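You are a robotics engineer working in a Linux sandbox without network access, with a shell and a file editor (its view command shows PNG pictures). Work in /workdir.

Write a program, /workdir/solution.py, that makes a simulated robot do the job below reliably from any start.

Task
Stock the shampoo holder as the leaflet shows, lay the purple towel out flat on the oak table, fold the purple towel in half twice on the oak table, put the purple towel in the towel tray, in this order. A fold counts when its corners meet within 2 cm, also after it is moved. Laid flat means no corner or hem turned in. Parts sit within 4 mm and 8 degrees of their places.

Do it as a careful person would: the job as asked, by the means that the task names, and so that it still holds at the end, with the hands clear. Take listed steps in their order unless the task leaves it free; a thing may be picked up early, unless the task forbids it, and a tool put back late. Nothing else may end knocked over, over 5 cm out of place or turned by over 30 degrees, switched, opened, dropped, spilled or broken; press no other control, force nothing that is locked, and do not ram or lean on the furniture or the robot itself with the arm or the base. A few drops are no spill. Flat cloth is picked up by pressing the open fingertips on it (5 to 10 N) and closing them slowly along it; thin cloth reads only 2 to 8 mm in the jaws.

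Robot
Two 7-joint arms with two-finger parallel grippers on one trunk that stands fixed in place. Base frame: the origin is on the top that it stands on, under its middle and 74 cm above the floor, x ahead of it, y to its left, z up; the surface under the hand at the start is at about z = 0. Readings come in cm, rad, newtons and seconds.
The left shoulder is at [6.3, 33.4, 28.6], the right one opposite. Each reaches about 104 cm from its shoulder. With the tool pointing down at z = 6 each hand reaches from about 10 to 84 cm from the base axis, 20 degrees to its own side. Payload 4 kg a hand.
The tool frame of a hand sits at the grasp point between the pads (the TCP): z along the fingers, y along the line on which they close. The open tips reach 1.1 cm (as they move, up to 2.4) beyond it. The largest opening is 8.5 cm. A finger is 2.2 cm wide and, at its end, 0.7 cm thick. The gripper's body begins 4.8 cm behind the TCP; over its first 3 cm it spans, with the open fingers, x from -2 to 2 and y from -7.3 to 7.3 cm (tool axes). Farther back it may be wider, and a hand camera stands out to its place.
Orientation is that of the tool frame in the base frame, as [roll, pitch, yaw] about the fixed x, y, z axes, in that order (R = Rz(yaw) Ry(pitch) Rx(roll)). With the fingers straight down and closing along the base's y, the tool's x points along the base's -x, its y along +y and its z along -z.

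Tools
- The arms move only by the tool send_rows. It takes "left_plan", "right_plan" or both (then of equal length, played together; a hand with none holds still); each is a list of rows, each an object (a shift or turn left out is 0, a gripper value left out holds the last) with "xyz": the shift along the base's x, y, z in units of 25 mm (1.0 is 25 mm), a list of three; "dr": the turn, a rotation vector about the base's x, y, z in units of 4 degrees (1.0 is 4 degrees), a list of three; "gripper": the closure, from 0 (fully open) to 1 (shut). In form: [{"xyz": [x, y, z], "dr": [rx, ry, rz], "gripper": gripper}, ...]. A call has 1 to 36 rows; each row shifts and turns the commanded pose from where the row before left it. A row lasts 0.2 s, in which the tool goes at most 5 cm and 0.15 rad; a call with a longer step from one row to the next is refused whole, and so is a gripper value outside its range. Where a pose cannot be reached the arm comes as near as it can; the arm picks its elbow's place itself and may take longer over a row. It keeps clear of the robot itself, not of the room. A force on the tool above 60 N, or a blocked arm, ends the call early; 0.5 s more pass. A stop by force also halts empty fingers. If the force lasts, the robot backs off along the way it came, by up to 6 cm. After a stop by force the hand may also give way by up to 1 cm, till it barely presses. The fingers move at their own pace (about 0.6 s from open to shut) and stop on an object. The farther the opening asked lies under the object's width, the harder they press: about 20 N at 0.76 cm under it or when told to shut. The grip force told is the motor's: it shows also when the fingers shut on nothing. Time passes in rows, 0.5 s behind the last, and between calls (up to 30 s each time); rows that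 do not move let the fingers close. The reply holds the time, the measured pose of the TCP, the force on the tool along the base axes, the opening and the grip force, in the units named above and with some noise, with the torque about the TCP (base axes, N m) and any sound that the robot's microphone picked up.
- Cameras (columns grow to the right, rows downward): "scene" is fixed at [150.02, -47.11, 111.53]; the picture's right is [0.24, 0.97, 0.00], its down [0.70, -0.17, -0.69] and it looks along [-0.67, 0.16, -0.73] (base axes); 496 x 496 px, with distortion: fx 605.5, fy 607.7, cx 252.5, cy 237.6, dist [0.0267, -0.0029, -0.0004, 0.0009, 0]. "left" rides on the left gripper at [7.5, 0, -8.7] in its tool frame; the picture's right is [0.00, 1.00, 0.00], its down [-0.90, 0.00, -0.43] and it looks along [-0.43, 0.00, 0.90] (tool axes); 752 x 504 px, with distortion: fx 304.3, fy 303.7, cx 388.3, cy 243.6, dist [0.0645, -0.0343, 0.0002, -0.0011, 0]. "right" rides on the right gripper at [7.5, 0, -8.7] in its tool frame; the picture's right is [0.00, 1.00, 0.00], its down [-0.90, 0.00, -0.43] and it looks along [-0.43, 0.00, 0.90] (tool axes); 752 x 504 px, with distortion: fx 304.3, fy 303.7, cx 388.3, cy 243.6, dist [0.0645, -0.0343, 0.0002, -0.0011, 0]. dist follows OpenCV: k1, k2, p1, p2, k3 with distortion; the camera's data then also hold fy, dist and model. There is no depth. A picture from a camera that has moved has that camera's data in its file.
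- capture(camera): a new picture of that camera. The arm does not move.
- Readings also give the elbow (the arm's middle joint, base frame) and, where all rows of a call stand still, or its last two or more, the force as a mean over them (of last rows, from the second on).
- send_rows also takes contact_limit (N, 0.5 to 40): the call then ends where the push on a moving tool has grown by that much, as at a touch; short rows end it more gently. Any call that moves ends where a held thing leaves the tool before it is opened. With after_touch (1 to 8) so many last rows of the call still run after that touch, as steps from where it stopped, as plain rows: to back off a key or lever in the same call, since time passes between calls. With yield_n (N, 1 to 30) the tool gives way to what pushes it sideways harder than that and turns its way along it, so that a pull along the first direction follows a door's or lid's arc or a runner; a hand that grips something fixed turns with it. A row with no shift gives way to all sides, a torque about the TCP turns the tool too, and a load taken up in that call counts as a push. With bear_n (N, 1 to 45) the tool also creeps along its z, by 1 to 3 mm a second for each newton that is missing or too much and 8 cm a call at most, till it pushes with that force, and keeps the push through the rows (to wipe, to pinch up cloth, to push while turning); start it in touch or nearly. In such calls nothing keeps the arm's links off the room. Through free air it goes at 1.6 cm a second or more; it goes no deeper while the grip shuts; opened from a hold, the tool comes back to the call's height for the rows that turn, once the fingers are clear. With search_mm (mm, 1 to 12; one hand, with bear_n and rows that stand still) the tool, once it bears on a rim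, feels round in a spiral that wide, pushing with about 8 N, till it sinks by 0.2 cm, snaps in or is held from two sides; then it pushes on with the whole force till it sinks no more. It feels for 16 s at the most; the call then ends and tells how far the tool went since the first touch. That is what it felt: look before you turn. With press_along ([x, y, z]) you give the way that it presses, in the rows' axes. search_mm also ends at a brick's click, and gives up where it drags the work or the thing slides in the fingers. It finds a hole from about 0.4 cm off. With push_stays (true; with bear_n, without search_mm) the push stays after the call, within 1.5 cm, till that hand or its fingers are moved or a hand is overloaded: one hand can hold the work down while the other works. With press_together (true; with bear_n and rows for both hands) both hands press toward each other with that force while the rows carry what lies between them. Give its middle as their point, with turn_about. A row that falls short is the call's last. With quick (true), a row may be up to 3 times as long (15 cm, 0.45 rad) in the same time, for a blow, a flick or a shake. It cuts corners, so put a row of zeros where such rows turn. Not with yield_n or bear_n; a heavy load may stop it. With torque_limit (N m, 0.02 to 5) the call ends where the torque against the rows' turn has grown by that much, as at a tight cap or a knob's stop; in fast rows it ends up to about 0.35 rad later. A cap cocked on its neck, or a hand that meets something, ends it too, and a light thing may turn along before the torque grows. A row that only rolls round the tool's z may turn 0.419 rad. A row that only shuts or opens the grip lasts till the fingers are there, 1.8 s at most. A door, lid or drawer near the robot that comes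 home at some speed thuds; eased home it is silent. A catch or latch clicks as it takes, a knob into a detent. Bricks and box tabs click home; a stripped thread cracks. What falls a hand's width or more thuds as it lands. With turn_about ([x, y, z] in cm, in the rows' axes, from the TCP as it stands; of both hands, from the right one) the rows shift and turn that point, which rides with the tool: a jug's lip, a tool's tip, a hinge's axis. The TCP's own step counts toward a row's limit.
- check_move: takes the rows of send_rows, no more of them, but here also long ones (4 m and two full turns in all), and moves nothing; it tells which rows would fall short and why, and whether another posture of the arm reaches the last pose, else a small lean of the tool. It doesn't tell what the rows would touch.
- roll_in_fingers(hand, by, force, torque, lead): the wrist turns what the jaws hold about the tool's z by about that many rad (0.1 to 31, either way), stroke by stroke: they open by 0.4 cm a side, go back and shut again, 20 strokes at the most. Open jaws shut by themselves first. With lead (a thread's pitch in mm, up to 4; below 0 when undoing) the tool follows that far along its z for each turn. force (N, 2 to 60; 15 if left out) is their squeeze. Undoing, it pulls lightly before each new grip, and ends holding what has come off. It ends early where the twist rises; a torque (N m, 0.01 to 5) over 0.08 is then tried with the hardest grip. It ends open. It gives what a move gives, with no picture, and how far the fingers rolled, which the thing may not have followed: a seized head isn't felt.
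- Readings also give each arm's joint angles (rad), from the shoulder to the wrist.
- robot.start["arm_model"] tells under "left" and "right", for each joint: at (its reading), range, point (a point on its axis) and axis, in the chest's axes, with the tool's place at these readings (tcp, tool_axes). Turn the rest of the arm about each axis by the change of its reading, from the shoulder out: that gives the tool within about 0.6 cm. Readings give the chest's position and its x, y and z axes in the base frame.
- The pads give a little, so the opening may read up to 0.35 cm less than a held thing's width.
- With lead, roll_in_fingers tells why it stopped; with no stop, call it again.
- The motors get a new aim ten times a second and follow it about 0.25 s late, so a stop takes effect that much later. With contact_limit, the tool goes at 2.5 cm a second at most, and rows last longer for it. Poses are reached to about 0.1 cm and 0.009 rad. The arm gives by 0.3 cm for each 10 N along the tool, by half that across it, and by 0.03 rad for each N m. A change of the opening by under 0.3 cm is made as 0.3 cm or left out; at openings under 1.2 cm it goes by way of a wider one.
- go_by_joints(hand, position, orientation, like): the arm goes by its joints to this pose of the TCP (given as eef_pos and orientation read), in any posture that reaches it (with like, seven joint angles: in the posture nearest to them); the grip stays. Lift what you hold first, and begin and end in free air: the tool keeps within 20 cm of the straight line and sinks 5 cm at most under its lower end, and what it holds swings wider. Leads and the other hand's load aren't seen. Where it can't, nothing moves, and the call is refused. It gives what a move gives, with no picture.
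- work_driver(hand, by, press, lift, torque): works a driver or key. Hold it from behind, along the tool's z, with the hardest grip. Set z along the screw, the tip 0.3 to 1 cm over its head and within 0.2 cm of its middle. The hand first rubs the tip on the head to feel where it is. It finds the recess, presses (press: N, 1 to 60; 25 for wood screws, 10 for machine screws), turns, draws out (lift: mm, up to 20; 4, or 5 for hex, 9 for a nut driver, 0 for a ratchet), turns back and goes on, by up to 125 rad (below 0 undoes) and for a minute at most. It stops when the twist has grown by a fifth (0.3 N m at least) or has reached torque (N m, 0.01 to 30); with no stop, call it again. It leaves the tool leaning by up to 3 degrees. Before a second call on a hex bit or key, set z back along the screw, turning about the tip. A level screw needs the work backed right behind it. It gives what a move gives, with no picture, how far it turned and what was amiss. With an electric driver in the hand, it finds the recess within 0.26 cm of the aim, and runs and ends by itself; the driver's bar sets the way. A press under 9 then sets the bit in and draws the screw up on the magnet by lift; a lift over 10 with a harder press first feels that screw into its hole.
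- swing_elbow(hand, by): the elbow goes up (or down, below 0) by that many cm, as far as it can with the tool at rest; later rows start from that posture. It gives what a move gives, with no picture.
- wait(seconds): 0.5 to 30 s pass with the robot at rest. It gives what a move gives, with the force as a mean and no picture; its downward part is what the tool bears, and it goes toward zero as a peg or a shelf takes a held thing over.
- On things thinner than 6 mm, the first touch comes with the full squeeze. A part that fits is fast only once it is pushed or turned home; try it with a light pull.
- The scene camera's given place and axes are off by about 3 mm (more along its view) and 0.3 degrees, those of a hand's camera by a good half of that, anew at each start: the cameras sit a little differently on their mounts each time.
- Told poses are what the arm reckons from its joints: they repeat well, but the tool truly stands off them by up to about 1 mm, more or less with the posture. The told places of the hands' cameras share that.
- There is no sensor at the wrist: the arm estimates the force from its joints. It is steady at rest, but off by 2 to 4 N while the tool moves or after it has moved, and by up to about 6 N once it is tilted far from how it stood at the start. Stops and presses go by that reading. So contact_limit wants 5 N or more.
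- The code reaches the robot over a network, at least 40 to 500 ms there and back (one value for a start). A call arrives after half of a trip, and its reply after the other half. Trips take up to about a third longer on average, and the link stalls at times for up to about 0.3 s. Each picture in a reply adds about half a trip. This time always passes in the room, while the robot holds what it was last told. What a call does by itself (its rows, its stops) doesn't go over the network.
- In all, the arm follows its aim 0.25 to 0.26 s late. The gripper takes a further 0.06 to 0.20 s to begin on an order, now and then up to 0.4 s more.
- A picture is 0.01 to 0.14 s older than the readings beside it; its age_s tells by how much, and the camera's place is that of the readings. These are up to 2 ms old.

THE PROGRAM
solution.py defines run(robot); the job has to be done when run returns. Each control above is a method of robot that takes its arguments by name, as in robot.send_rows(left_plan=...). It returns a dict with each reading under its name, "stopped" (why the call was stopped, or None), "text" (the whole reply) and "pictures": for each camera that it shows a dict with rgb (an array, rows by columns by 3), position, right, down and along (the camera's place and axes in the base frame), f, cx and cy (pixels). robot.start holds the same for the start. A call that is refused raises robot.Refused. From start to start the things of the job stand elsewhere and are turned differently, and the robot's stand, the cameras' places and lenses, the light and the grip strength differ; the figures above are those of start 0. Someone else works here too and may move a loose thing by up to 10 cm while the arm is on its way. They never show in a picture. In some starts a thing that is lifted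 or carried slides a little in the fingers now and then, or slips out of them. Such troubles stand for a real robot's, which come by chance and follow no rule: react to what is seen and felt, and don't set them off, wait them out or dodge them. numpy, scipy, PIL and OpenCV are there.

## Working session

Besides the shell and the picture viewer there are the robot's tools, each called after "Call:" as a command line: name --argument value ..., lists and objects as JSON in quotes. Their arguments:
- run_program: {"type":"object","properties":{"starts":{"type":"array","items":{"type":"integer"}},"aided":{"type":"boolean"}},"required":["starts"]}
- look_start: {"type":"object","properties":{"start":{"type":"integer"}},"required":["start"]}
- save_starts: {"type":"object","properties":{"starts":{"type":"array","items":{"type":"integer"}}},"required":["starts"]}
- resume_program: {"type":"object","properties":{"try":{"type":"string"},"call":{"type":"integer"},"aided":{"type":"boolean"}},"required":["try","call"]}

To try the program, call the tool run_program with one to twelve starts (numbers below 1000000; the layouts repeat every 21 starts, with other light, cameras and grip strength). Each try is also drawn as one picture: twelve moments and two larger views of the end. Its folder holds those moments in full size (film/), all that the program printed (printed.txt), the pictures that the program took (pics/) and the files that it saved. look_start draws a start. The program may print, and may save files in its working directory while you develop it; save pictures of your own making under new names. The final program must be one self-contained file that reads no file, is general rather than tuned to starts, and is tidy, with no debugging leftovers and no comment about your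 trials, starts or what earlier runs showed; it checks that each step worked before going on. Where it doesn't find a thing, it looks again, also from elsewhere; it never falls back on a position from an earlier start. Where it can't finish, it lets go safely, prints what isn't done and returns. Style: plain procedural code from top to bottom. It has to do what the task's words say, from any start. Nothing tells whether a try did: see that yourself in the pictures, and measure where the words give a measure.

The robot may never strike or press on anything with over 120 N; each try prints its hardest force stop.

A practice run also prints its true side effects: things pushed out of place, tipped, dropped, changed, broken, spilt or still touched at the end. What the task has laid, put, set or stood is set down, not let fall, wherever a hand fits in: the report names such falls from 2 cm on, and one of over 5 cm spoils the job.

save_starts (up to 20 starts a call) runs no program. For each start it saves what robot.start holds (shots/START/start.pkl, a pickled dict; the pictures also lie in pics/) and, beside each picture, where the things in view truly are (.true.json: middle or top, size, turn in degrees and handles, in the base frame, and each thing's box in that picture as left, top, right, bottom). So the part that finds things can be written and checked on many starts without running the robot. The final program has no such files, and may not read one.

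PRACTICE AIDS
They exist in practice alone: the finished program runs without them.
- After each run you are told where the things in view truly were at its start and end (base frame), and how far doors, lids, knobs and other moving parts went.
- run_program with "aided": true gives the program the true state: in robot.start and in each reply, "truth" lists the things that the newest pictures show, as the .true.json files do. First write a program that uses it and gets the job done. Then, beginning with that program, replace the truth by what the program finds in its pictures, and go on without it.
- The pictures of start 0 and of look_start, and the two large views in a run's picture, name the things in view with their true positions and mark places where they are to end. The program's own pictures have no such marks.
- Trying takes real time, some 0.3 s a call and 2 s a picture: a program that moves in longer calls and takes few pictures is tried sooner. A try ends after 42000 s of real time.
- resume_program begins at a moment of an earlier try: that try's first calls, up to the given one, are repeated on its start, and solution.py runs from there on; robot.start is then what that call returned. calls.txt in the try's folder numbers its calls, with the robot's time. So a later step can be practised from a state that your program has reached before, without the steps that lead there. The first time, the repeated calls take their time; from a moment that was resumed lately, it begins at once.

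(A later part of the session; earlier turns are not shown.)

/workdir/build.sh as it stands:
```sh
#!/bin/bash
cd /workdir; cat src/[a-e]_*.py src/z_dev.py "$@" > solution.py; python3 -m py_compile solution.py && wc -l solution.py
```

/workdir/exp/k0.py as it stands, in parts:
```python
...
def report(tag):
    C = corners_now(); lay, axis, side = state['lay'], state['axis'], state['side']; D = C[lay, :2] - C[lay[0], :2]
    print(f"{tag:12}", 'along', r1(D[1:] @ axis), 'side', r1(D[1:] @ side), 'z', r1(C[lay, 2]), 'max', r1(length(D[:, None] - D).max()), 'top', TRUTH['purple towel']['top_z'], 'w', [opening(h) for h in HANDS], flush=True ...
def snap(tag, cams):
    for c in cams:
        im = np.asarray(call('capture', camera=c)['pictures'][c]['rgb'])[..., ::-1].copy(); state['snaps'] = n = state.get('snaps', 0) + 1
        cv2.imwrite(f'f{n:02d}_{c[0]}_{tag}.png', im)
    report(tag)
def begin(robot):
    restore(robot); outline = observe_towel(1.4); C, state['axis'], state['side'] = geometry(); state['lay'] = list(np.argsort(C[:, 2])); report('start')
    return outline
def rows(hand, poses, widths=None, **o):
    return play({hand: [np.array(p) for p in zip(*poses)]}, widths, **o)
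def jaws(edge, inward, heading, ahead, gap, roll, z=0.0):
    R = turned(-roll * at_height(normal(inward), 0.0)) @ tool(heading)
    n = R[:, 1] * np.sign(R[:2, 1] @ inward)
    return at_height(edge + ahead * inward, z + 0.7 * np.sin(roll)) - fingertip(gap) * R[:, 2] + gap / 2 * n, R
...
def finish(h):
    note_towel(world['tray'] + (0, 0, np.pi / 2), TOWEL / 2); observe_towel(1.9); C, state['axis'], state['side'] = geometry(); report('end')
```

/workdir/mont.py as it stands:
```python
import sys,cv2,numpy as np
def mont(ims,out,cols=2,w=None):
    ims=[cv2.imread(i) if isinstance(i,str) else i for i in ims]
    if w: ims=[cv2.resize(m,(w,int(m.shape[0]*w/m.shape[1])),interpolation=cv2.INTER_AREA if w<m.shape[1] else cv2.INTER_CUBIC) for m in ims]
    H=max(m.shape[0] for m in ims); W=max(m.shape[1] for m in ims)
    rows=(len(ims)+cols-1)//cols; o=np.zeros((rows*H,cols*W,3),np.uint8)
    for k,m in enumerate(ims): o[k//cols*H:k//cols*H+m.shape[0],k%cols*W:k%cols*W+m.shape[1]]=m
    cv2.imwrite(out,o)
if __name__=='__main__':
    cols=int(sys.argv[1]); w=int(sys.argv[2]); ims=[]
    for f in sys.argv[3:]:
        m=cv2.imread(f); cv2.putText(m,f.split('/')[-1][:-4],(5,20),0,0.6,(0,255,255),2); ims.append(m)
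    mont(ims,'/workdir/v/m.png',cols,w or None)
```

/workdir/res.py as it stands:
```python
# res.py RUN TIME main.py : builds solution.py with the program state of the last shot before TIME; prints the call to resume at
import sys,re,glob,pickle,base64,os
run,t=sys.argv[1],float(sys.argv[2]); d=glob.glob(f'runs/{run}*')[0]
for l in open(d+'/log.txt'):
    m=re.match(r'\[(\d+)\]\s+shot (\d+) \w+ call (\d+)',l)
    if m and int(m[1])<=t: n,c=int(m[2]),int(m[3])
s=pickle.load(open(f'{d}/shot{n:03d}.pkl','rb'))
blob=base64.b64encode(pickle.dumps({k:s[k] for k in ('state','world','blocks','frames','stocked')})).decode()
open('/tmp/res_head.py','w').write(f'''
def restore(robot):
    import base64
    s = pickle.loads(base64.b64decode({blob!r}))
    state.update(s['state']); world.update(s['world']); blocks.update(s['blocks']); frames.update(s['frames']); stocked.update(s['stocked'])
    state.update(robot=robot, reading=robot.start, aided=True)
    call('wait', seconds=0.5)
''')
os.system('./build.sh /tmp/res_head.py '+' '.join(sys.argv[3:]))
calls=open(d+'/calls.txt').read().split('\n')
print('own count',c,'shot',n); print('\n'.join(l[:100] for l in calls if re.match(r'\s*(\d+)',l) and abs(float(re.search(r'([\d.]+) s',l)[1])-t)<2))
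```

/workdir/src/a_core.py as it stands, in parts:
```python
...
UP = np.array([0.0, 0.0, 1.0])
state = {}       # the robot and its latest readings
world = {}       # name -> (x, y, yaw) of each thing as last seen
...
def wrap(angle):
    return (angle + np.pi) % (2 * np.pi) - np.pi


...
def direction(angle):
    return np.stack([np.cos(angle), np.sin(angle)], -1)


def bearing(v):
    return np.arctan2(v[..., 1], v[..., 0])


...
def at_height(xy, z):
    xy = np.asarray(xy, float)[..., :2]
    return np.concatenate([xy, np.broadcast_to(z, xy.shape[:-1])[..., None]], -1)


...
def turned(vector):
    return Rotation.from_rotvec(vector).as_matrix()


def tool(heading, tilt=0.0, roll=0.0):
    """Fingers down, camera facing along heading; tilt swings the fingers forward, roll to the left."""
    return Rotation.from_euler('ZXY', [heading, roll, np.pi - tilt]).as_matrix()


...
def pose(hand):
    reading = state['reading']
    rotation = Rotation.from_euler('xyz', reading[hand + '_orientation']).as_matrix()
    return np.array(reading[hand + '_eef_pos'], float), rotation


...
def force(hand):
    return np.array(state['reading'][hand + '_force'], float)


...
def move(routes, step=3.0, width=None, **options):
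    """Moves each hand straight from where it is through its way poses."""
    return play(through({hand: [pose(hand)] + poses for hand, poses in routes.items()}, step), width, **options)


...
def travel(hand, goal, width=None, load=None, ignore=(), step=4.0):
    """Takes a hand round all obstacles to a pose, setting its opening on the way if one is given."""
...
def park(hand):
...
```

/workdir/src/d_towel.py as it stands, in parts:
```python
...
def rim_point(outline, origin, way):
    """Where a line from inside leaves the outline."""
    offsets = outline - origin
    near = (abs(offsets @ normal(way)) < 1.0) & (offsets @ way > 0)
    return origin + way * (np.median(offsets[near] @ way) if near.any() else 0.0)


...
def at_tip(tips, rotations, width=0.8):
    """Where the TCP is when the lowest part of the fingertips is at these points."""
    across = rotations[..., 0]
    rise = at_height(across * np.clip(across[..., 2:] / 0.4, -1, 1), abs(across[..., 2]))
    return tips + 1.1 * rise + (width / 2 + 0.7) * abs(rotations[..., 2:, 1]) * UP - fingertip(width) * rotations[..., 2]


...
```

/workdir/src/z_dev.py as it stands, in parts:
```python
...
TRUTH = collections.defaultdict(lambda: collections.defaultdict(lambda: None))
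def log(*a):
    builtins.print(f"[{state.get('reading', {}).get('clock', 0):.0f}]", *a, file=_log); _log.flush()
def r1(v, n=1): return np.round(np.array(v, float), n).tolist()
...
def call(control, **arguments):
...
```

```bash
cd /workdir && cat > exp/k4.py <<'EOF'
def run(robot):
    try:
        outline = begin(robot); axis, side = state['axis'], state['side']; c = world['towel'][:2].copy(); A, B = 'right', 'left'
        end = rim_point(outline, c, axis); flank = rim_point(outline, end - 5 * axis, side)
        edge = rim_point(outline, flank - 4.5 * side, axis); inward = -axis; heading = bearing(-side); r, w = 0.9, 5.0
        J = lambda a, g, z=0.0: jaws(edge, inward, heading, a, g, r, z)
        RA = tool(bearing(axis), 0.25)
        def ruck(g, z, back=5.5):
            return at_tip(at_height(flank + (5 - back) * axis - (1.6 + g / 2) * side, z), RA, g), RA
        park(B); travel(A, ruck(8.5, 8.0), 8.5); move({A: [ruck(8.5, 3.2)]}, 1.5)
        move({A: [ruck(8.5, 2.8)]}, 0.5); f0 = force(A)
        for z in (2.3, 2.0, 1.7, 1.4):
            move({A: [ruck(8.5, z)]}, 0.3); log(z, r1(force(A) - f0), r1(pose(A)[0][2] - ruck(8.5, z)[0][2], 2))
            if (force(A) - f0)[2] > 6: break
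        report('pressed')
        move({B: [J(-12, w, 22.0), J(-4, w, 5.0), J(-3.0, w, 0.8)]}, 3.0, w); snap('flat', [B])
        for g0, g1 in ((8.5, 7.0), (7.0, 5.5), (5.5, 4.5)):
            gaps = np.linspace(g0, g1, 5)[1:]; rows(A, [ruck(g, z) for g in gaps], gaps); log(r1(force(A) - f0)); snap(f'g{g1}', [B] + [A] * (g1 < 5))
        move({A: [ruck(4.5, z + 1.5), ruck(4.5, 9.0)]}, 0.5); snap('free', [B, A])
        call('wait', seconds=5); snap('later', [B])
    except Exception: log(traceback.format_exc())
EOF
python3 res.py 029_start13 291 exp/k0.py exp/k4.py
```

```text
1762 solution.py
own count 136 shot 29
135 291.4 s send_rows
136 291.5 s capture
137 291.8 s check_move
138 292.0 s check_move
```

Call:
resume_program --try "029_start13" --call 136 --aided true

```text
start 13: the program ran to its end; ended at 328 s after 36 calls; force stops 0; side effects: basin towel is still touched; picture: runs/034_start13/film.png
truly, at the start (base frame, cm): shampoo holder middle [51.8, -18.1, 1.5], turned -31.0 degrees; small shampoo bottle middle [74.7, -21.3, 5.8], turned 55.0 degrees; small rinse bottle middle [65.0, -33.8, 5.8], turned 133.0 degrees; scalp tonic bottle middle [58.0, -1.1, 5.8], turned -32.0 degrees; small mask tub middle [67.5, -46.5, 2.1], turned -95.0 degrees; scalp brush middle [70.4, -10.6, 2.4], turned 153.0 degrees; purple towel middle [61.2, 14.9, 2.1], its own corners [[64.0, 16.3, 0.3], [70.8, 10.0, 1.8], [69.2, 9.5, 4.8], [44.6, 10.6, 0.7]], 30% lying open; oak table top [49.8, 9.0, 0.0], turned 90.0 degrees; towel tray top [68.0, 45.5, 0.5], turned 90.0 degrees; shampoo holder leaflet middle [26.7, -9.9, 13.3], turned 97.0 degrees
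truly, at the end (base frame, cm): shampoo holder middle [51.8, -18.1, 1.5], turned -31.0 degrees; small shampoo bottle middle [74.7, -21.3, 5.8], turned 55.0 degrees; small rinse bottle middle [65.0, -33.8, 5.8], turned 133.0 degrees; scalp tonic bottle middle [58.0, -1.1, 5.8], turned -32.0 degrees; small mask tub middle [67.5, -46.5, 2.1], turned -95.0 degrees; scalp brush middle [70.4, -10.6, 2.4], turned 153.0 degrees; purple towel middle [38.6, 28.2, 1.7], its own corners [[42.4, 17.5, 0.8], [43.3, 18.0, 0.3], [42.9, 18.9, 2.0], [42.8, 17.5, 1.3]], 22% lying open; oak table top [49.8, 9.0, 0.0], turned 90.0 degrees; towel tray top [68.0, 45.5, 0.5], turned 90.0 degrees; shampoo holder leaflet middle [26.7, -9.9, 13.3], turned 97.0 degrees; towel tray middle [68.0, 45.5, 1.1], turned 90.0 degrees
```

```bash
cd /workdir && grep -v -E "shot|>" runs/034_start13/log.txt | cut -c1-170; python3 mont.py 3 660 runs/034_start13/f0*.png
```

```text
[294] towel [37.36, 29.33, 1.46] [22.3, 13.45] area 0.252 1 T [[42.2, 17.4, 0.8], [42.8, 17.8, 0.3], [42.4, 18.8, 2.1], [42.3, 17.4, 1.5]] open 0.27 top 3.4 gaps 01:0.7 3
start        along [0.5, 0.5, -0.9] side [-0.6, -0.5, -0.5] z [0.3, 0.8, 1.5, 2.1] max 1.4 top 3.4 w [8.51, 5.52]
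[307] 2.3 [1.0, -0.5, -0.5] 0.01
[309] 2.0 [0.7, -0.8, 1.0] -0.08
[310] 1.7 [1.1, -0.4, 0.4] 0.07
[311] 1.4 [0.2, -0.8, 2.5] 0.05
pressed      along [0.5, 0.6, -1.0] side [-0.6, -0.4, -0.4] z [0.3, 0.8, 1.7, 2.1] max 1.5 top 3.5 w [8.51, 8.51]
flat         along [0.5, 0.5, -1.0] side [-0.6, -0.5, -0.4] z [0.3, 0.8, 1.7, 2.1] max 1.5 top 3.5 w [5.04, 8.51]
[316] [-1.6, -0.6, 1.5]
g7.0         along [0.5, 0.4, -1.0] side [-0.6, -0.4, -0.4] z [0.3, 0.8, 1.4, 2.0] max 1.4 top 3.6 w [5.04, 6.92]
[318] [0.2, -0.1, 2.6]
g5.5         along [0.5, 0.4, -1.0] side [-0.6, -0.4, -0.3] z [0.3, 0.7, 1.3, 2.0] max 1.5 top 4.6 w [5.04, 5.31]
[320] [-1.3, -1.2, 2.3]
g4.5         along [0.6, 0.5, -1.0] side [-0.5, -0.3, -0.4] z [0.3, 0.7, 1.2, 1.9] max 1.5 top 4.8 w [5.04, 4.37]
free         along [0.6, 0.6, -0.8] side [-0.8, -0.4, -0.5] z [0.3, 0.8, 1.3, 2.0] max 1.5 top 5.7 w [5.04, 4.28]
later        along [0.6, 0.6, -0.8] side [-0.8, -0.4, -0.5] z [0.3, 0.8, 1.3, 2.0] max 1.5 top 5.7 w [5.04, 4.28]
```

View /workdir/v/m.png

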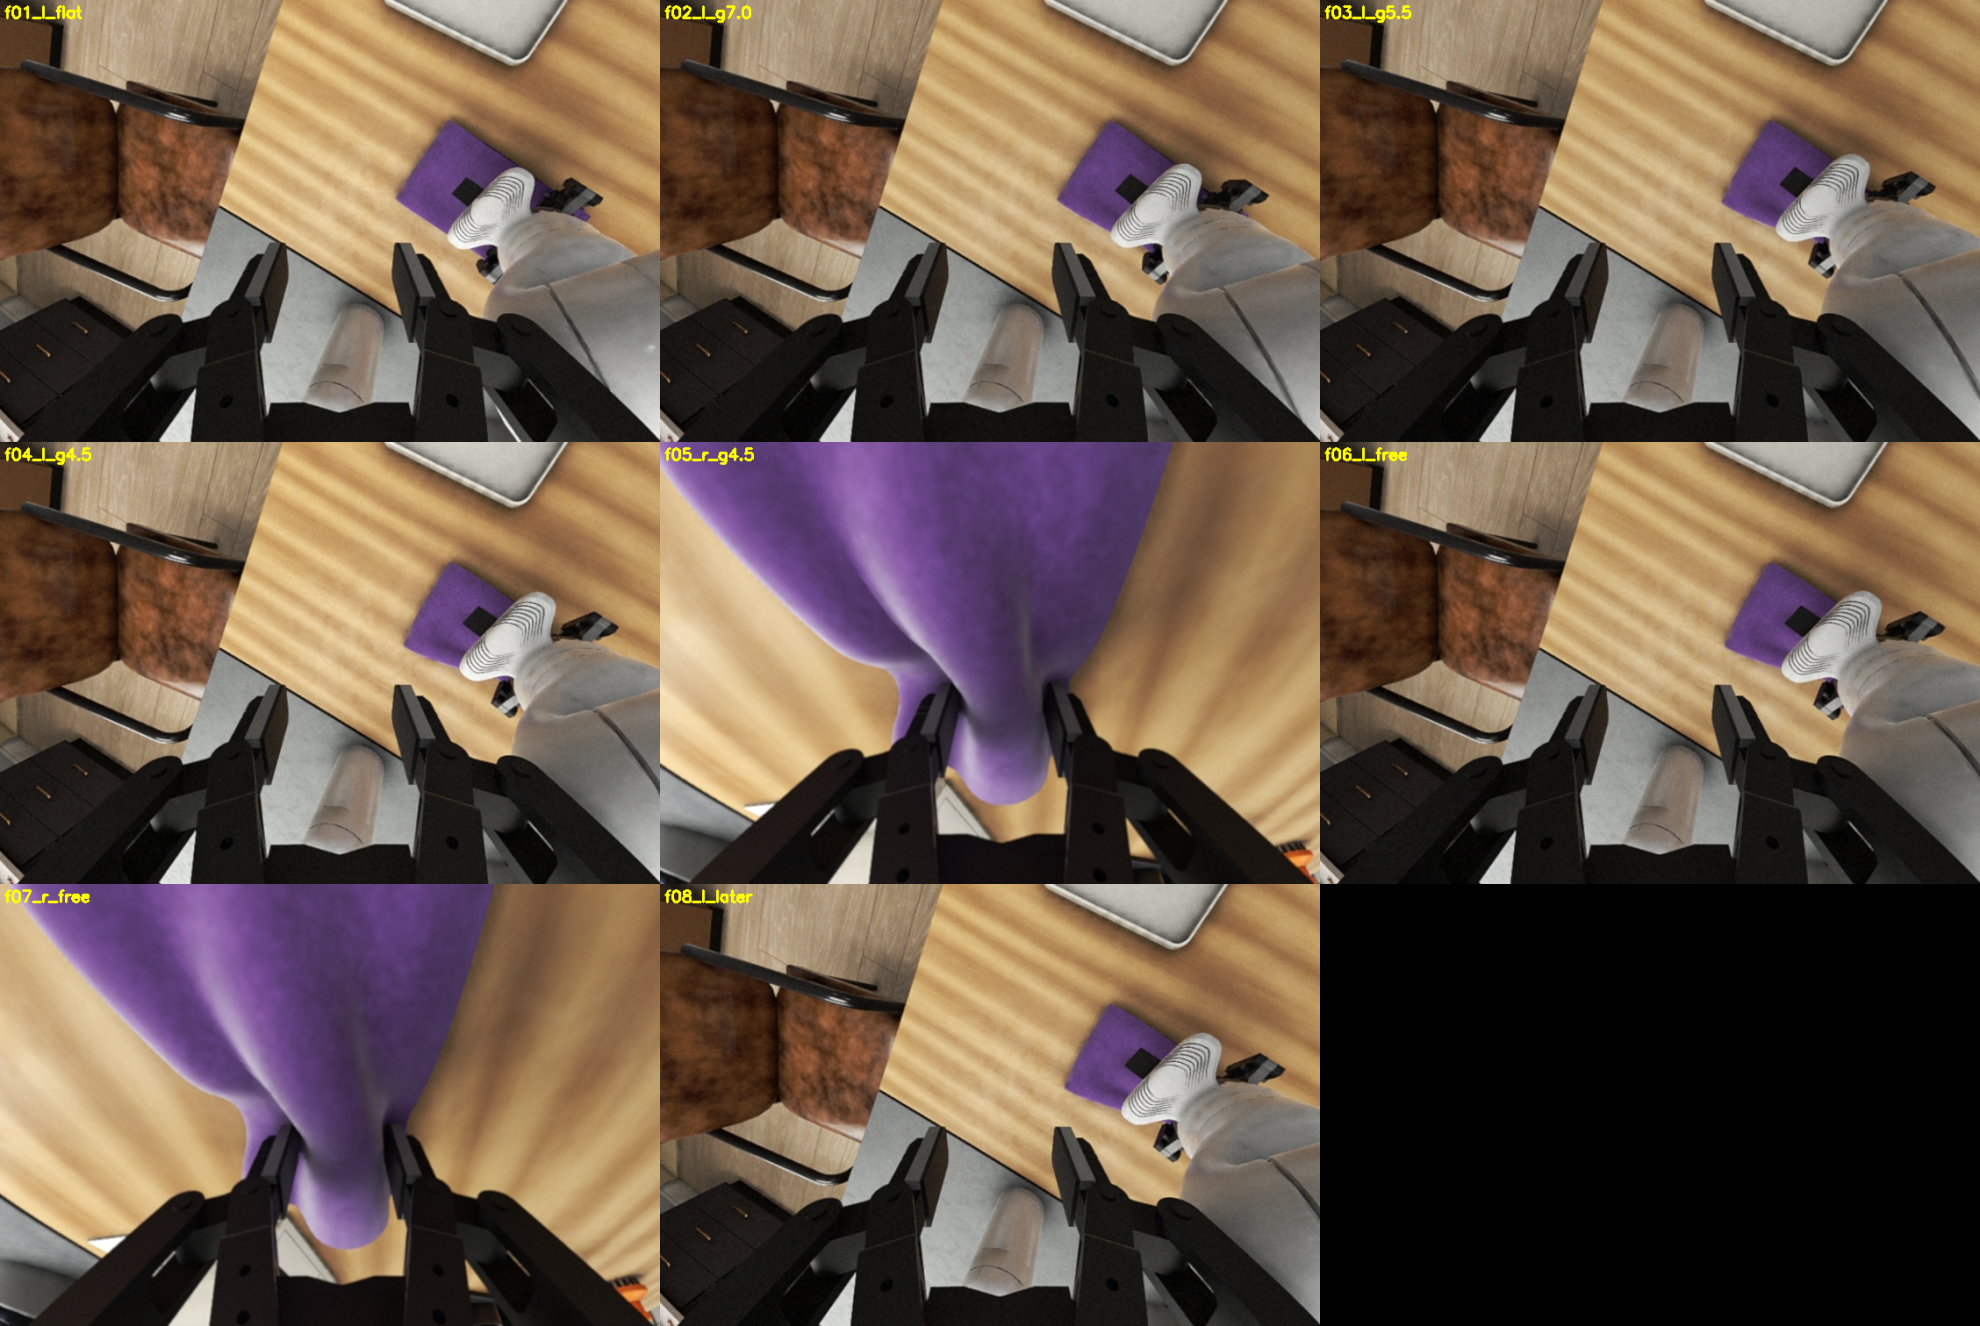

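```bash
cd /workdir && cat > exp/k5.py <<'EOF'
BACK, MARGIN, Z = 6.0, 1.8, 1.2
def run(robot):
    try:
        outline = begin(robot); axis, side = state['axis'], state['side']; c = world['towel'][:2].copy(); A = 'left'
        end = rim_point(outline, c, axis); flank = rim_point(outline, end - BACK * axis, side); R0 = tool(bearing(-axis))
        def ruck(g, z, flank=flank, side=side, R=R0):
            g = max(g, 1.8); return at_tip(at_height(flank - (MARGIN + g / 2) * side, z), R, g), R
        park('right'); travel(A, ruck(8.5, 8.0), 8.5); move({A: [ruck(8.5, 2.8)]}, 1.5); f0 = force(A)
        move({A: [ruck(8.5, Z)]}, 0.4); log(r1(force(A) - f0)); snap('pressed', [A])
        gaps = np.r_[np.arange(8.0, 0, -0.5), 0, 0]; rows(A, [ruck(g, Z) for g in gaps], gaps); log(r1(force(A) - f0)); snap('shut', [A])
        for z in (3.0, 6.0, 10.0):
            move({A: [ruck(0, z)]}, 0.8); snap(f'up{z}', [A] + ['scene'] * (z > 5)); log(TRUTH['purple towel']['centre'])
        tray = world['tray']; axis2 = -direction(tray[2] + np.pi / 2) * np.sign(direction(tray[2] + np.pi / 2)[0]); spin = turned(wrap(bearing(axis2) - bearing(axis)) * UP)
        side2 = spin[:2, :2] @ side; flank2 = tray[:2] + (11.2 - BACK) * axis2 + 6.7 * side2
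        there = lambda g, z, s=0: ruck(g, z, flank2 - s * axis2, side2, spin @ R0)
        move({A: [there(0, 10.0)]}, 2.0); state['axis'], state['side'] = axis2, side2; snap('over', [A, 'scene'])
        move({A: [there(0, Z + 0.5)]}, 0.6); log(r1(force(A) - f0)); snap('down', [A])
        gaps = np.r_[np.arange(2.0, 8.6, 0.5), 8.5]; rows(A, [there(g, Z + 0.5) for g in gaps], gaps); log(r1(force(A) - f0)); snap('open', [A])
        move({A: [there(8.5, 9.0)]}, 1.0); snap('free', [A]); finish(A); snap('end', [A])
    except Exception: log(traceback.format_exc())
EOF
python3 res.py 029_start13 291 exp/k0.py exp/k5.py
```

```text
1761 solution.py
own count 136 shot 29
135 291.4 s send_rows
136 291.5 s capture
137 291.8 s check_move
138 292.0 s check_move
```

Call:
resume_program --try "029_start13" --call 136 --aided true

```text
start 13: the program ran to its end; ended at 339 s after 46 calls; force stops 0; side effects: none; picture: runs/035_start13/film.png
truly, at the start (base frame, cm): shampoo holder middle [51.8, -18.1, 1.5], turned -31.0 degrees; small shampoo bottle middle [74.7, -21.3, 5.8], turned 55.0 degrees; small rinse bottle middle [65.0, -33.8, 5.8], turned 133.0 degrees; scalp tonic bottle middle [58.0, -1.1, 5.8], turned -32.0 degrees; small mask tub middle [67.5, -46.5, 2.1], turned -95.0 degrees; scalp brush middle [70.4, -10.6, 2.4], turned 153.0 degrees; purple towel middle [61.2, 14.9, 2.1], its own corners [[64.0, 16.3, 0.3], [70.8, 10.0, 1.8], [69.2, 9.5, 4.8], [44.6, 10.6, 0.7]], 30% lying open; oak table top [49.8, 9.0, 0.0], turned 90.0 degrees; towel tray top [68.0, 45.5, 0.5], turned 90.0 degrees; shampoo holder leaflet middle [26.7, -9.9, 13.3], turned 97.0 degrees
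truly, at the end (base frame, cm): shampoo holder middle [51.8, -18.1, 1.5], turned -31.0 degrees; small shampoo bottle middle [74.7, -21.3, 5.8], turned 55.0 degrees; small rinse bottle middle [65.0, -33.8, 5.8], turned 133.0 degrees; scalp tonic bottle middle [58.0, -1.1, 5.8], turned -32.0 degrees; small mask tub middle [67.5, -46.5, 2.1], turned -95.0 degrees; scalp brush middle [70.4, -10.6, 2.4], turned 153.0 degrees; purple towel middle [65.3, 42.7, 3.0], its own corners [[56.7, 39.0, 1.2], [57.3, 40.9, 0.7], [58.2, 38.9, 2.7], [56.8, 38.8, 1.8]], 17% lying open; oak table top [49.8, 9.0, 0.0], turned 90.0 degrees; towel tray top [68.0, 45.5, 0.5], turned 90.0 degrees; towel tray middle [68.0, 45.5, 1.1], turned 90.0 degrees
```

```bash
cd /workdir; grep -v -E "shot|>" runs/035_start13/log.txt | cut -c1-170; python3 mont.py 4 490 runs/035_start13/f[01]*.png
```

```text
[294] towel [37.36, 29.33, 1.46] [22.3, 13.45] area 0.252 1 T [[42.2, 17.4, 0.8], [42.8, 17.8, 0.3], [42.4, 18.8, 2.1], [42.3, 17.4, 1.5]] open 0.27 top 3.4 gaps 01:0.7 3
start        along [0.5, 0.5, -0.9] side [-0.6, -0.5, -0.5] z [0.3, 0.8, 1.5, 2.1] max 1.4 top 3.4 w [8.51, 5.52]
[301] [0.8, -2.0, 6.0]
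pressed      along [0.5, 0.3, -1.1] side [-0.6, -0.4, -0.3] z [0.3, 0.9, 1.7, 2.1] max 1.6 top 3.6 w [8.56, 5.52]
[305] [-1.7, -2.0, 11.8]
shut         along [0.5, 0.2, -1.3] side [-0.6, -0.3, -0.3] z [0.3, 0.8, 1.3, 1.9] max 1.7 top 5.2 w [1.96, 5.52]
up3.0        along [0.6, 0.5, -1.0] side [-0.8, -0.5, -0.3] z [0.3, 0.8, 1.4, 2.0] max 1.7 top 6.5 w [1.91, 5.52]
[307] [40.3, 27.8, 2.4]
up6.0        along [0.8, 0.5, -0.9] side [0.8, 1.5, 1.7] z [1.1, 3.9, 4.6, 5.3] max 1.9 top 9.7 w [1.91, 5.52]
[309] [40.7, 27.1, 4.7]
up10.0       along [0.7, 0.5, -1.0] side [0.7, 1.5, 1.7] z [5.1, 7.9, 8.6, 9.3] max 2.0 top 13.7 w [1.91, 5.52]
[312] [40.8, 26.6, 8.4]
over         along [0.7, 0.3, -1.4] side [0.9, 1.7, 1.2] z [4.8, 7.8, 8.8, 9.0] max 2.1 top 13.8 w [1.79, 5.52]
[324] [1.6, -1.0, 11.0]
down         along [-0.2, -0.5, -2.2] side [2.2, 2.6, 2.1] z [0.7, 1.1, 2.0, 2.2] max 3.0 top 6.8 w [1.84, 5.52]
[328] [0.9, -4.7, 9.5]
open         along [-0.1, -0.4, -2.0] side [2.3, 2.6, 2.1] z [0.7, 1.4, 2.0, 2.1] max 2.9 top 6.6 w [8.56, 5.52]
free         along [0.6, 0.5, -0.9] side [1.9, 2.1, 2.0] z [0.7, 1.2, 1.8, 2.7] max 2.2 top 6.9 w [8.51, 5.52]
[334]    elbow [-7.1, 19.4, 14.6] [-0.9, 4.1, 0.4] 3.4
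[338] towel [64.88, 42.67, 0.0] [19.61, 13.35] area 0.167 1 T [[56.7, 39.0, 1.2], [57.3, 40.9, 0.7], [58.2, 38.9, 2.7], [56.8, 38.8, 1.8]] open 0.17 top 6.9 gaps 01:2.0 3
end          along [0.6, 0.5, -0.9] side [1.9, 2.1, 2.0] z [0.7, 1.2, 1.8, 2.7] max 2.2 top 6.9 w [8.51, 5.52]
end          along [0.6, 0.5, -0.9] side [1.9, 2.1, 2.0] z [0.7, 1.2, 1.8, 2.7] max 2.2 top 6.9 w [8.51, 5.52]
```

View /workdir/v/m.png

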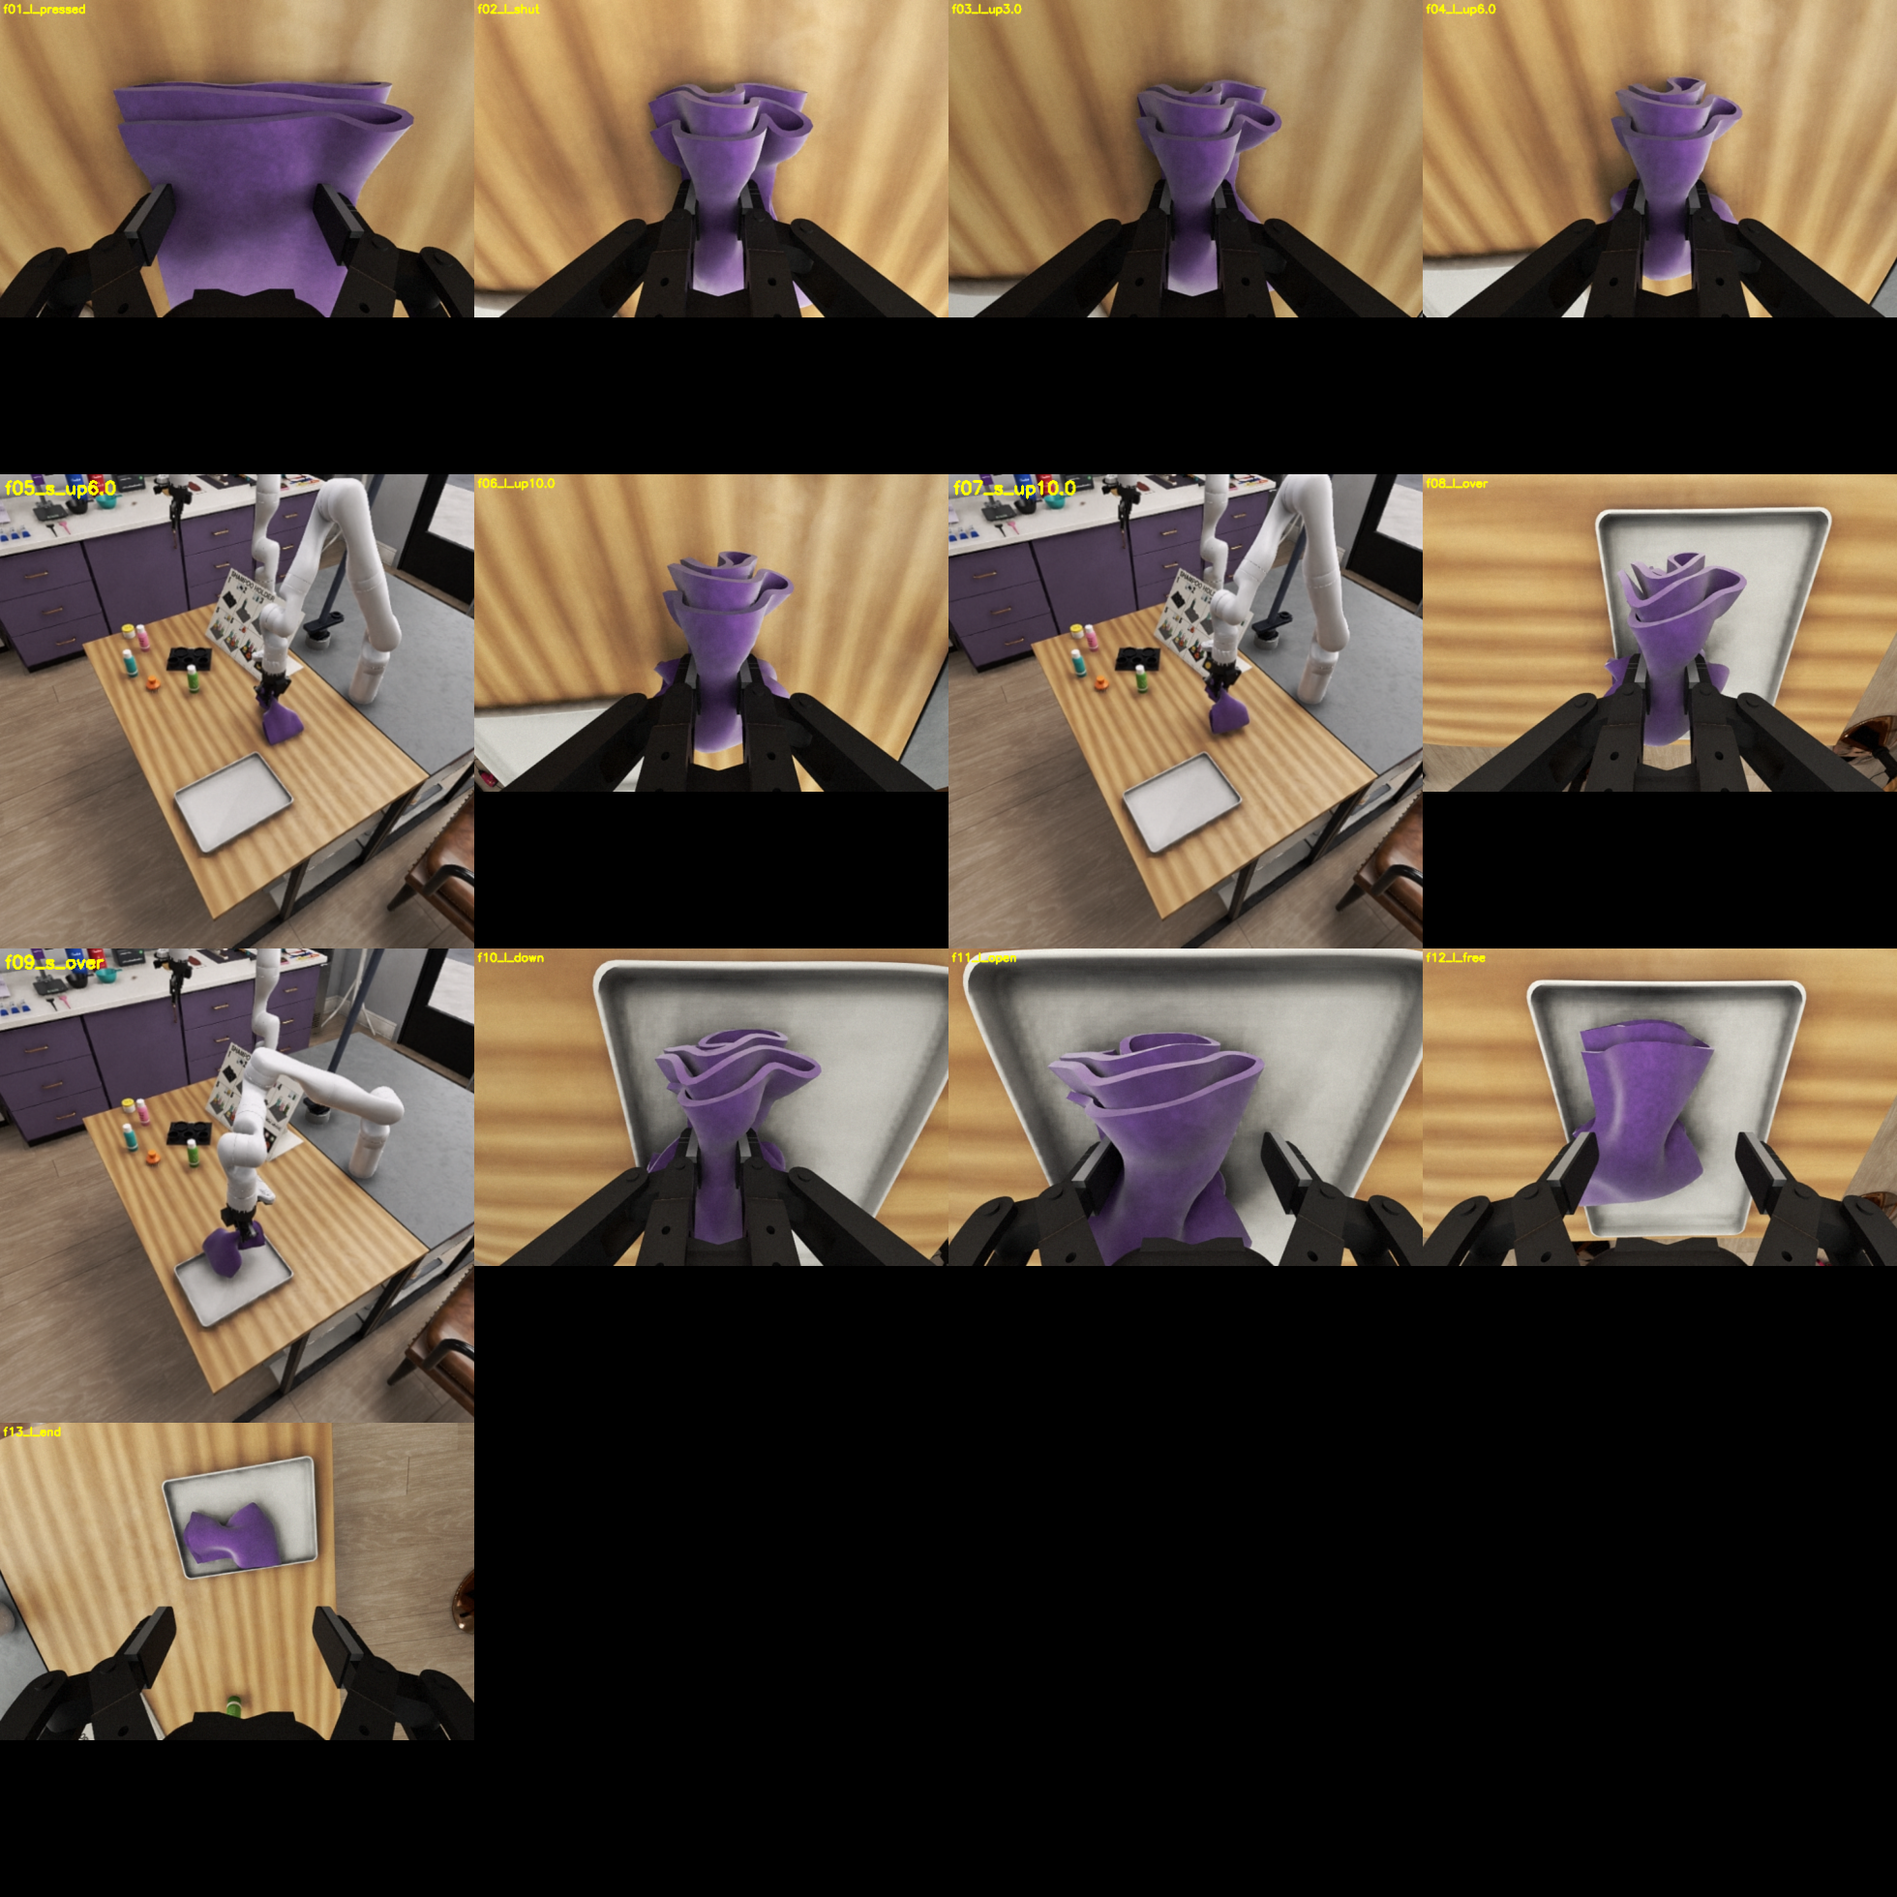

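```bash
cd /workdir && cat > exp/k6.py <<'EOF'
BACK, MARGIN, Z = 3.0, 1.3, 1.2
def run(robot):
    try:
        outline = begin(robot); axis, side = state['axis'], state['side']; c = world['towel'][:2].copy(); A = 'left'
        end = rim_point(outline, c, axis); flank = rim_point(outline, end - BACK * axis, side); R0 = tool(bearing(-axis))
        def ruck(g, z, flank=flank, side=side, R=R0):
            g = max(g, 1.8); return at_tip(at_height(flank - (MARGIN + g / 2) * side, z), R, g), R
        park('right'); travel(A, ruck(8.5, 8.0), 8.5); move({A: [ruck(8.5, 2.8)]}, 1.5); f0 = force(A)
        move({A: [ruck(8.5, Z)]}, 0.4); log(r1(force(A) - f0)); report('pressed')
        gaps = np.r_[np.arange(8.0, 0, -0.5), 0, 0]; rows(A, [ruck(g, Z) for g in gaps], gaps); log(r1(force(A) - f0)); snap('shut', [A])
        move({A: [ruck(0, 15.0, flank - 6 * axis)]}, 1.0); snap('up', [A, 'scene']); log(TRUTH['purple towel']['centre'], r1(pose(A)[0]))
        tray = world['tray']; axis2 = -direction(tray[2] + np.pi / 2) * np.sign(direction(tray[2] + np.pi / 2)[0]); spin = turned(wrap(bearing(axis2) - bearing(axis)) * UP)
        side2 = spin[:2, :2] @ side; flank2 = tray[:2] + (12.2 - BACK) * axis2 + 7.0 * side2
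        there = lambda g, z, s=0, l=0: ruck(g, z, flank2 + s * axis2 + l * side2, side2, spin @ R0)
        move({A: [there(0, 15.0, -9, -4)]}, 2.0); state['axis'], state['side'] = axis2, side2; snap('over', ['scene']); log(TRUTH['purple towel']['centre'], r1(pose(A)[0]))
        move({A: [there(0, 12.5, -9, -4), there(0, 7.5, -3, -3)]}, 0.8); snap('half', [A])
        move({A: [there(0, 3.5, 0, 0.8)]}, 0.6); snap('low', [A])
        move({A: [there(0, Z + 0.5)]}, 0.5); log(r1(force(A) - f0)); snap('down', [A])
        gaps = np.r_[np.arange(2.0, 8.6, 0.5), 8.5]; rows(A, [there(g, Z + 0.5) for g in gaps], gaps); log(r1(force(A) - f0)); snap('open', [A])
        move({A: [there(8.5, 9.0)]}, 1.0); snap('free', [A]); finish(A); snap('end', [A])
    except Exception: log(traceback.format_exc())
EOF
python3 res.py 029_start13 291 exp/k0.py exp/k6.py; cat > fm.py <<'EOF'
import sys,glob,cv2,os
from mont import mont
run=sys.argv[1]; cols=int(sys.argv[2]) if len(sys.argv)>2 else 4; ims=[]
d=glob.glob(f'runs/{run}*')[0]
for f in sorted(glob.glob(d+'/f[0-9]*.png')):
    m=cv2.imread(f); m=m[0:420,170:610] if m.shape[1]>600 else cv2.resize(m[130:410,90:383],(440,420))
    m=m.copy(); cv2.putText(m,f.split('/')[-1][:-4],(5,20),0,0.6,(0,255,255),2); ims.append(m)
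mont(ims,'v/m.png',cols,360)
os.system(f'grep -v -E "shot|>|elbow" {d}/log.txt | cut -c1-150')
EOF
```

```text
1762 solution.py
own count 136 shot 29
135 291.4 s send_rows
136 291.5 s capture
137 291.8 s check_move
138 292.0 s check_move
```

Call:
resume_program --try "029_start13" --call 136 --aided true

```text
start 13: the program ran to its end; ended at 341 s after 43 calls; force stops 0; side effects: none; picture: runs/036_start13/film.png
truly, at the start (base frame, cm): shampoo holder middle [51.8, -18.1, 1.5], turned -31.0 degrees; small shampoo bottle middle [74.7, -21.3, 5.8], turned 55.0 degrees; small rinse bottle middle [65.0, -33.8, 5.8], turned 133.0 degrees; scalp tonic bottle middle [58.0, -1.1, 5.8], turned -32.0 degrees; small mask tub middle [67.5, -46.5, 2.1], turned -95.0 degrees; scalp brush middle [70.4, -10.6, 2.4], turned 153.0 degrees; purple towel middle [61.2, 14.9, 2.1], its own corners [[64.0, 16.3, 0.3], [70.8, 10.0, 1.8], [69.2, 9.5, 4.8], [44.6, 10.6, 0.7]], 30% lying open; oak table top [49.8, 9.0, 0.0], turned 90.0 degrees; towel tray top [68.0, 45.5, 0.5], turned 90.0 degrees; shampoo holder leaflet middle [26.7, -9.9, 13.3], turned 97.0 degrees
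truly, at the end (base frame, cm): shampoo holder middle [51.8, -18.1, 1.5], turned -31.0 degrees; small shampoo bottle middle [74.7, -21.3, 5.8], turned 55.0 degrees; small rinse bottle middle [65.0, -33.8, 5.8], turned 133.0 degrees; scalp tonic bottle middle [58.0, -1.1, 5.8], turned -32.0 degrees; small mask tub middle [67.5, -46.5, 2.1], turned -95.0 degrees; scalp brush middle [70.4, -10.6, 2.4], turned 153.0 degrees; purple towel middle [65.0, 43.8, 2.6], its own corners [[55.6, 40.5, 1.4], [56.6, 39.4, 0.7], [56.6, 39.5, 1.9], [55.5, 39.7, 1.5]], 21% lying open; oak table top [49.8, 9.0, 0.0], turned 90.0 degrees; towel tray top [68.0, 45.5, 0.5], turned 90.0 degrees; towel tray middle [68.0, 45.5, 1.1], turned 90.0 degrees
```

```bash
cd /workdir && python3 fm.py 036 5
```

```text
[294] towel [37.36, 29.33, 1.46] [22.3, 13.45] area 0.252 1 T [[42.2, 17.4, 0.8], [42.8, 17.8, 0.3], [42.4, 18.8, 2.1], [42.3, 17.4, 1.5]] open 0.27 t
start        along [0.5, 0.5, -0.9] side [-0.6, -0.5, -0.5] z [0.3, 0.8, 1.5, 2.1] max 1.4 top 3.4 w [8.51, 5.52]
[301] [-0.9, -1.6, 4.4]
pressed      along [0.4, 0.5, -0.9] side [-0.6, -0.5, -0.5] z [0.3, 0.5, 1.0, 1.1] max 1.4 top 2.9 w [8.51, 5.52]
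[305] [-1.6, -1.8, 13.2]
shut         along [0.5, 0.5, -0.9] side [-0.6, -0.0, -0.3] z [0.2, 0.4, 0.6, 0.8] max 1.4 top 5.3 w [2.05, 5.52]
up           along [0.4, 0.5, -0.9] side [-0.4, 0.3, -0.0] z [11.6, 13.4, 13.5, 13.8] max 1.4 top 18.4 w [1.96, 5.52]
[309] [41.4, 30.8, 11.3] [41.5, 26.9, 17.0]
over         along [0.2, 0.2, -1.2] side [-0.4, 0.2, -0.0] z [11.8, 13.8, 13.9, 14.0] max 1.5 top 18.6 w [1.84, 5.52]
[317] [71.3, 45.2, 11.0] [67.8, 44.9, 17.3]
half         along [0.3, 0.2, -1.1] side [-0.5, 0.1, -0.1] z [4.5, 6.4, 6.6, 6.7] max 1.5 top 11.2 w [1.84, 5.52]
low          along [0.6, 0.5, -0.8] side [0.0, 0.6, 0.4] z [0.6, 2.5, 2.6, 2.7] max 1.5 top 7.3 w [1.84, 5.52]
[326] [-3.4, -3.7, 10.3]
down         along [0.9, 0.8, -0.5] side [-1.1, -0.6, -0.8] z [0.7, 1.1, 1.3, 1.4] max 1.4 top 5.9 w [1.84, 5.52]
[330] [0.2, -6.4, 4.6]
open         along [0.9, 1.0, -0.6] side [-1.1, -0.6, -0.6] z [0.7, 1.1, 1.3, 1.0] max 1.6 top 5.4 w [8.51, 5.52]
free         along [1.0, 1.1, 0.0] side [-1.1, -0.3, -0.1] z [0.7, 1.4, 1.5, 1.9] max 1.5 top 5.9 w [8.51, 5.52]
[340] towel [64.57, 43.55, 0.14] [21.27, 14.14] area 0.21 1 T [[55.6, 40.5, 1.4], [56.6, 39.4, 0.7], [56.6, 39.5, 1.9], [55.5, 39.7, 1.5]] open 0.21 t
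end          along [0.8, 1.0, -0.0] side [-1.2, -0.5, -0.1] z [0.7, 1.4, 1.5, 1.9] max 1.5 top 5.9 w [8.51, 5.52]
end          along [0.8, 1.0, -0.0] side [-1.2, -0.5, -0.1] z [0.7, 1.4, 1.5, 1.9] max 1.5 top 5.9 w [8.51, 5.52]
```

View /workdir/v/m.png

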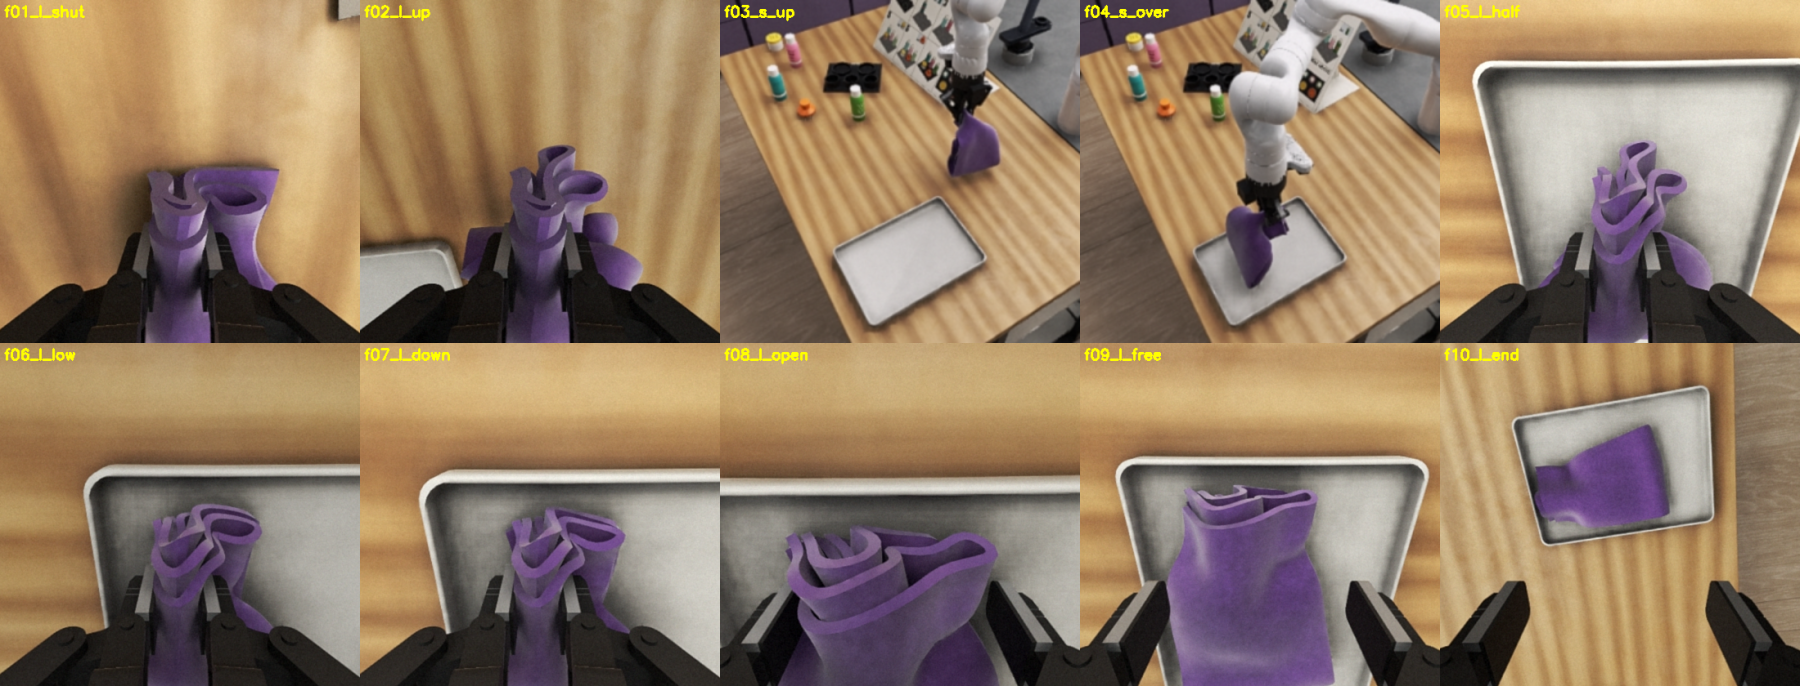

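```bash
cd /workdir && python3 - <<'EOF'
import cv2,glob
from mont import mont
ims=[]
for n,(a,b,c,d) in (('01',(170,360,290,560)),('07',(170,360,270,540)),('08',(170,400,200,560)),('09',(130,340,240,540))):
    m=cv2.imread(glob.glob(f'runs/036_start13/f{n}*')[0])[a:b,c:d]; m=cv2.resize(m,None,fx=800/m.shape[1],fy=800/m.shape[1],interpolation=cv2.INTER_CUBIC); ims.append(cv2.convertScaleAbs(m,alpha=1.6,beta=-20))
mont(ims,'v/m.png',2)
EOF
```

```text
(no output)
```

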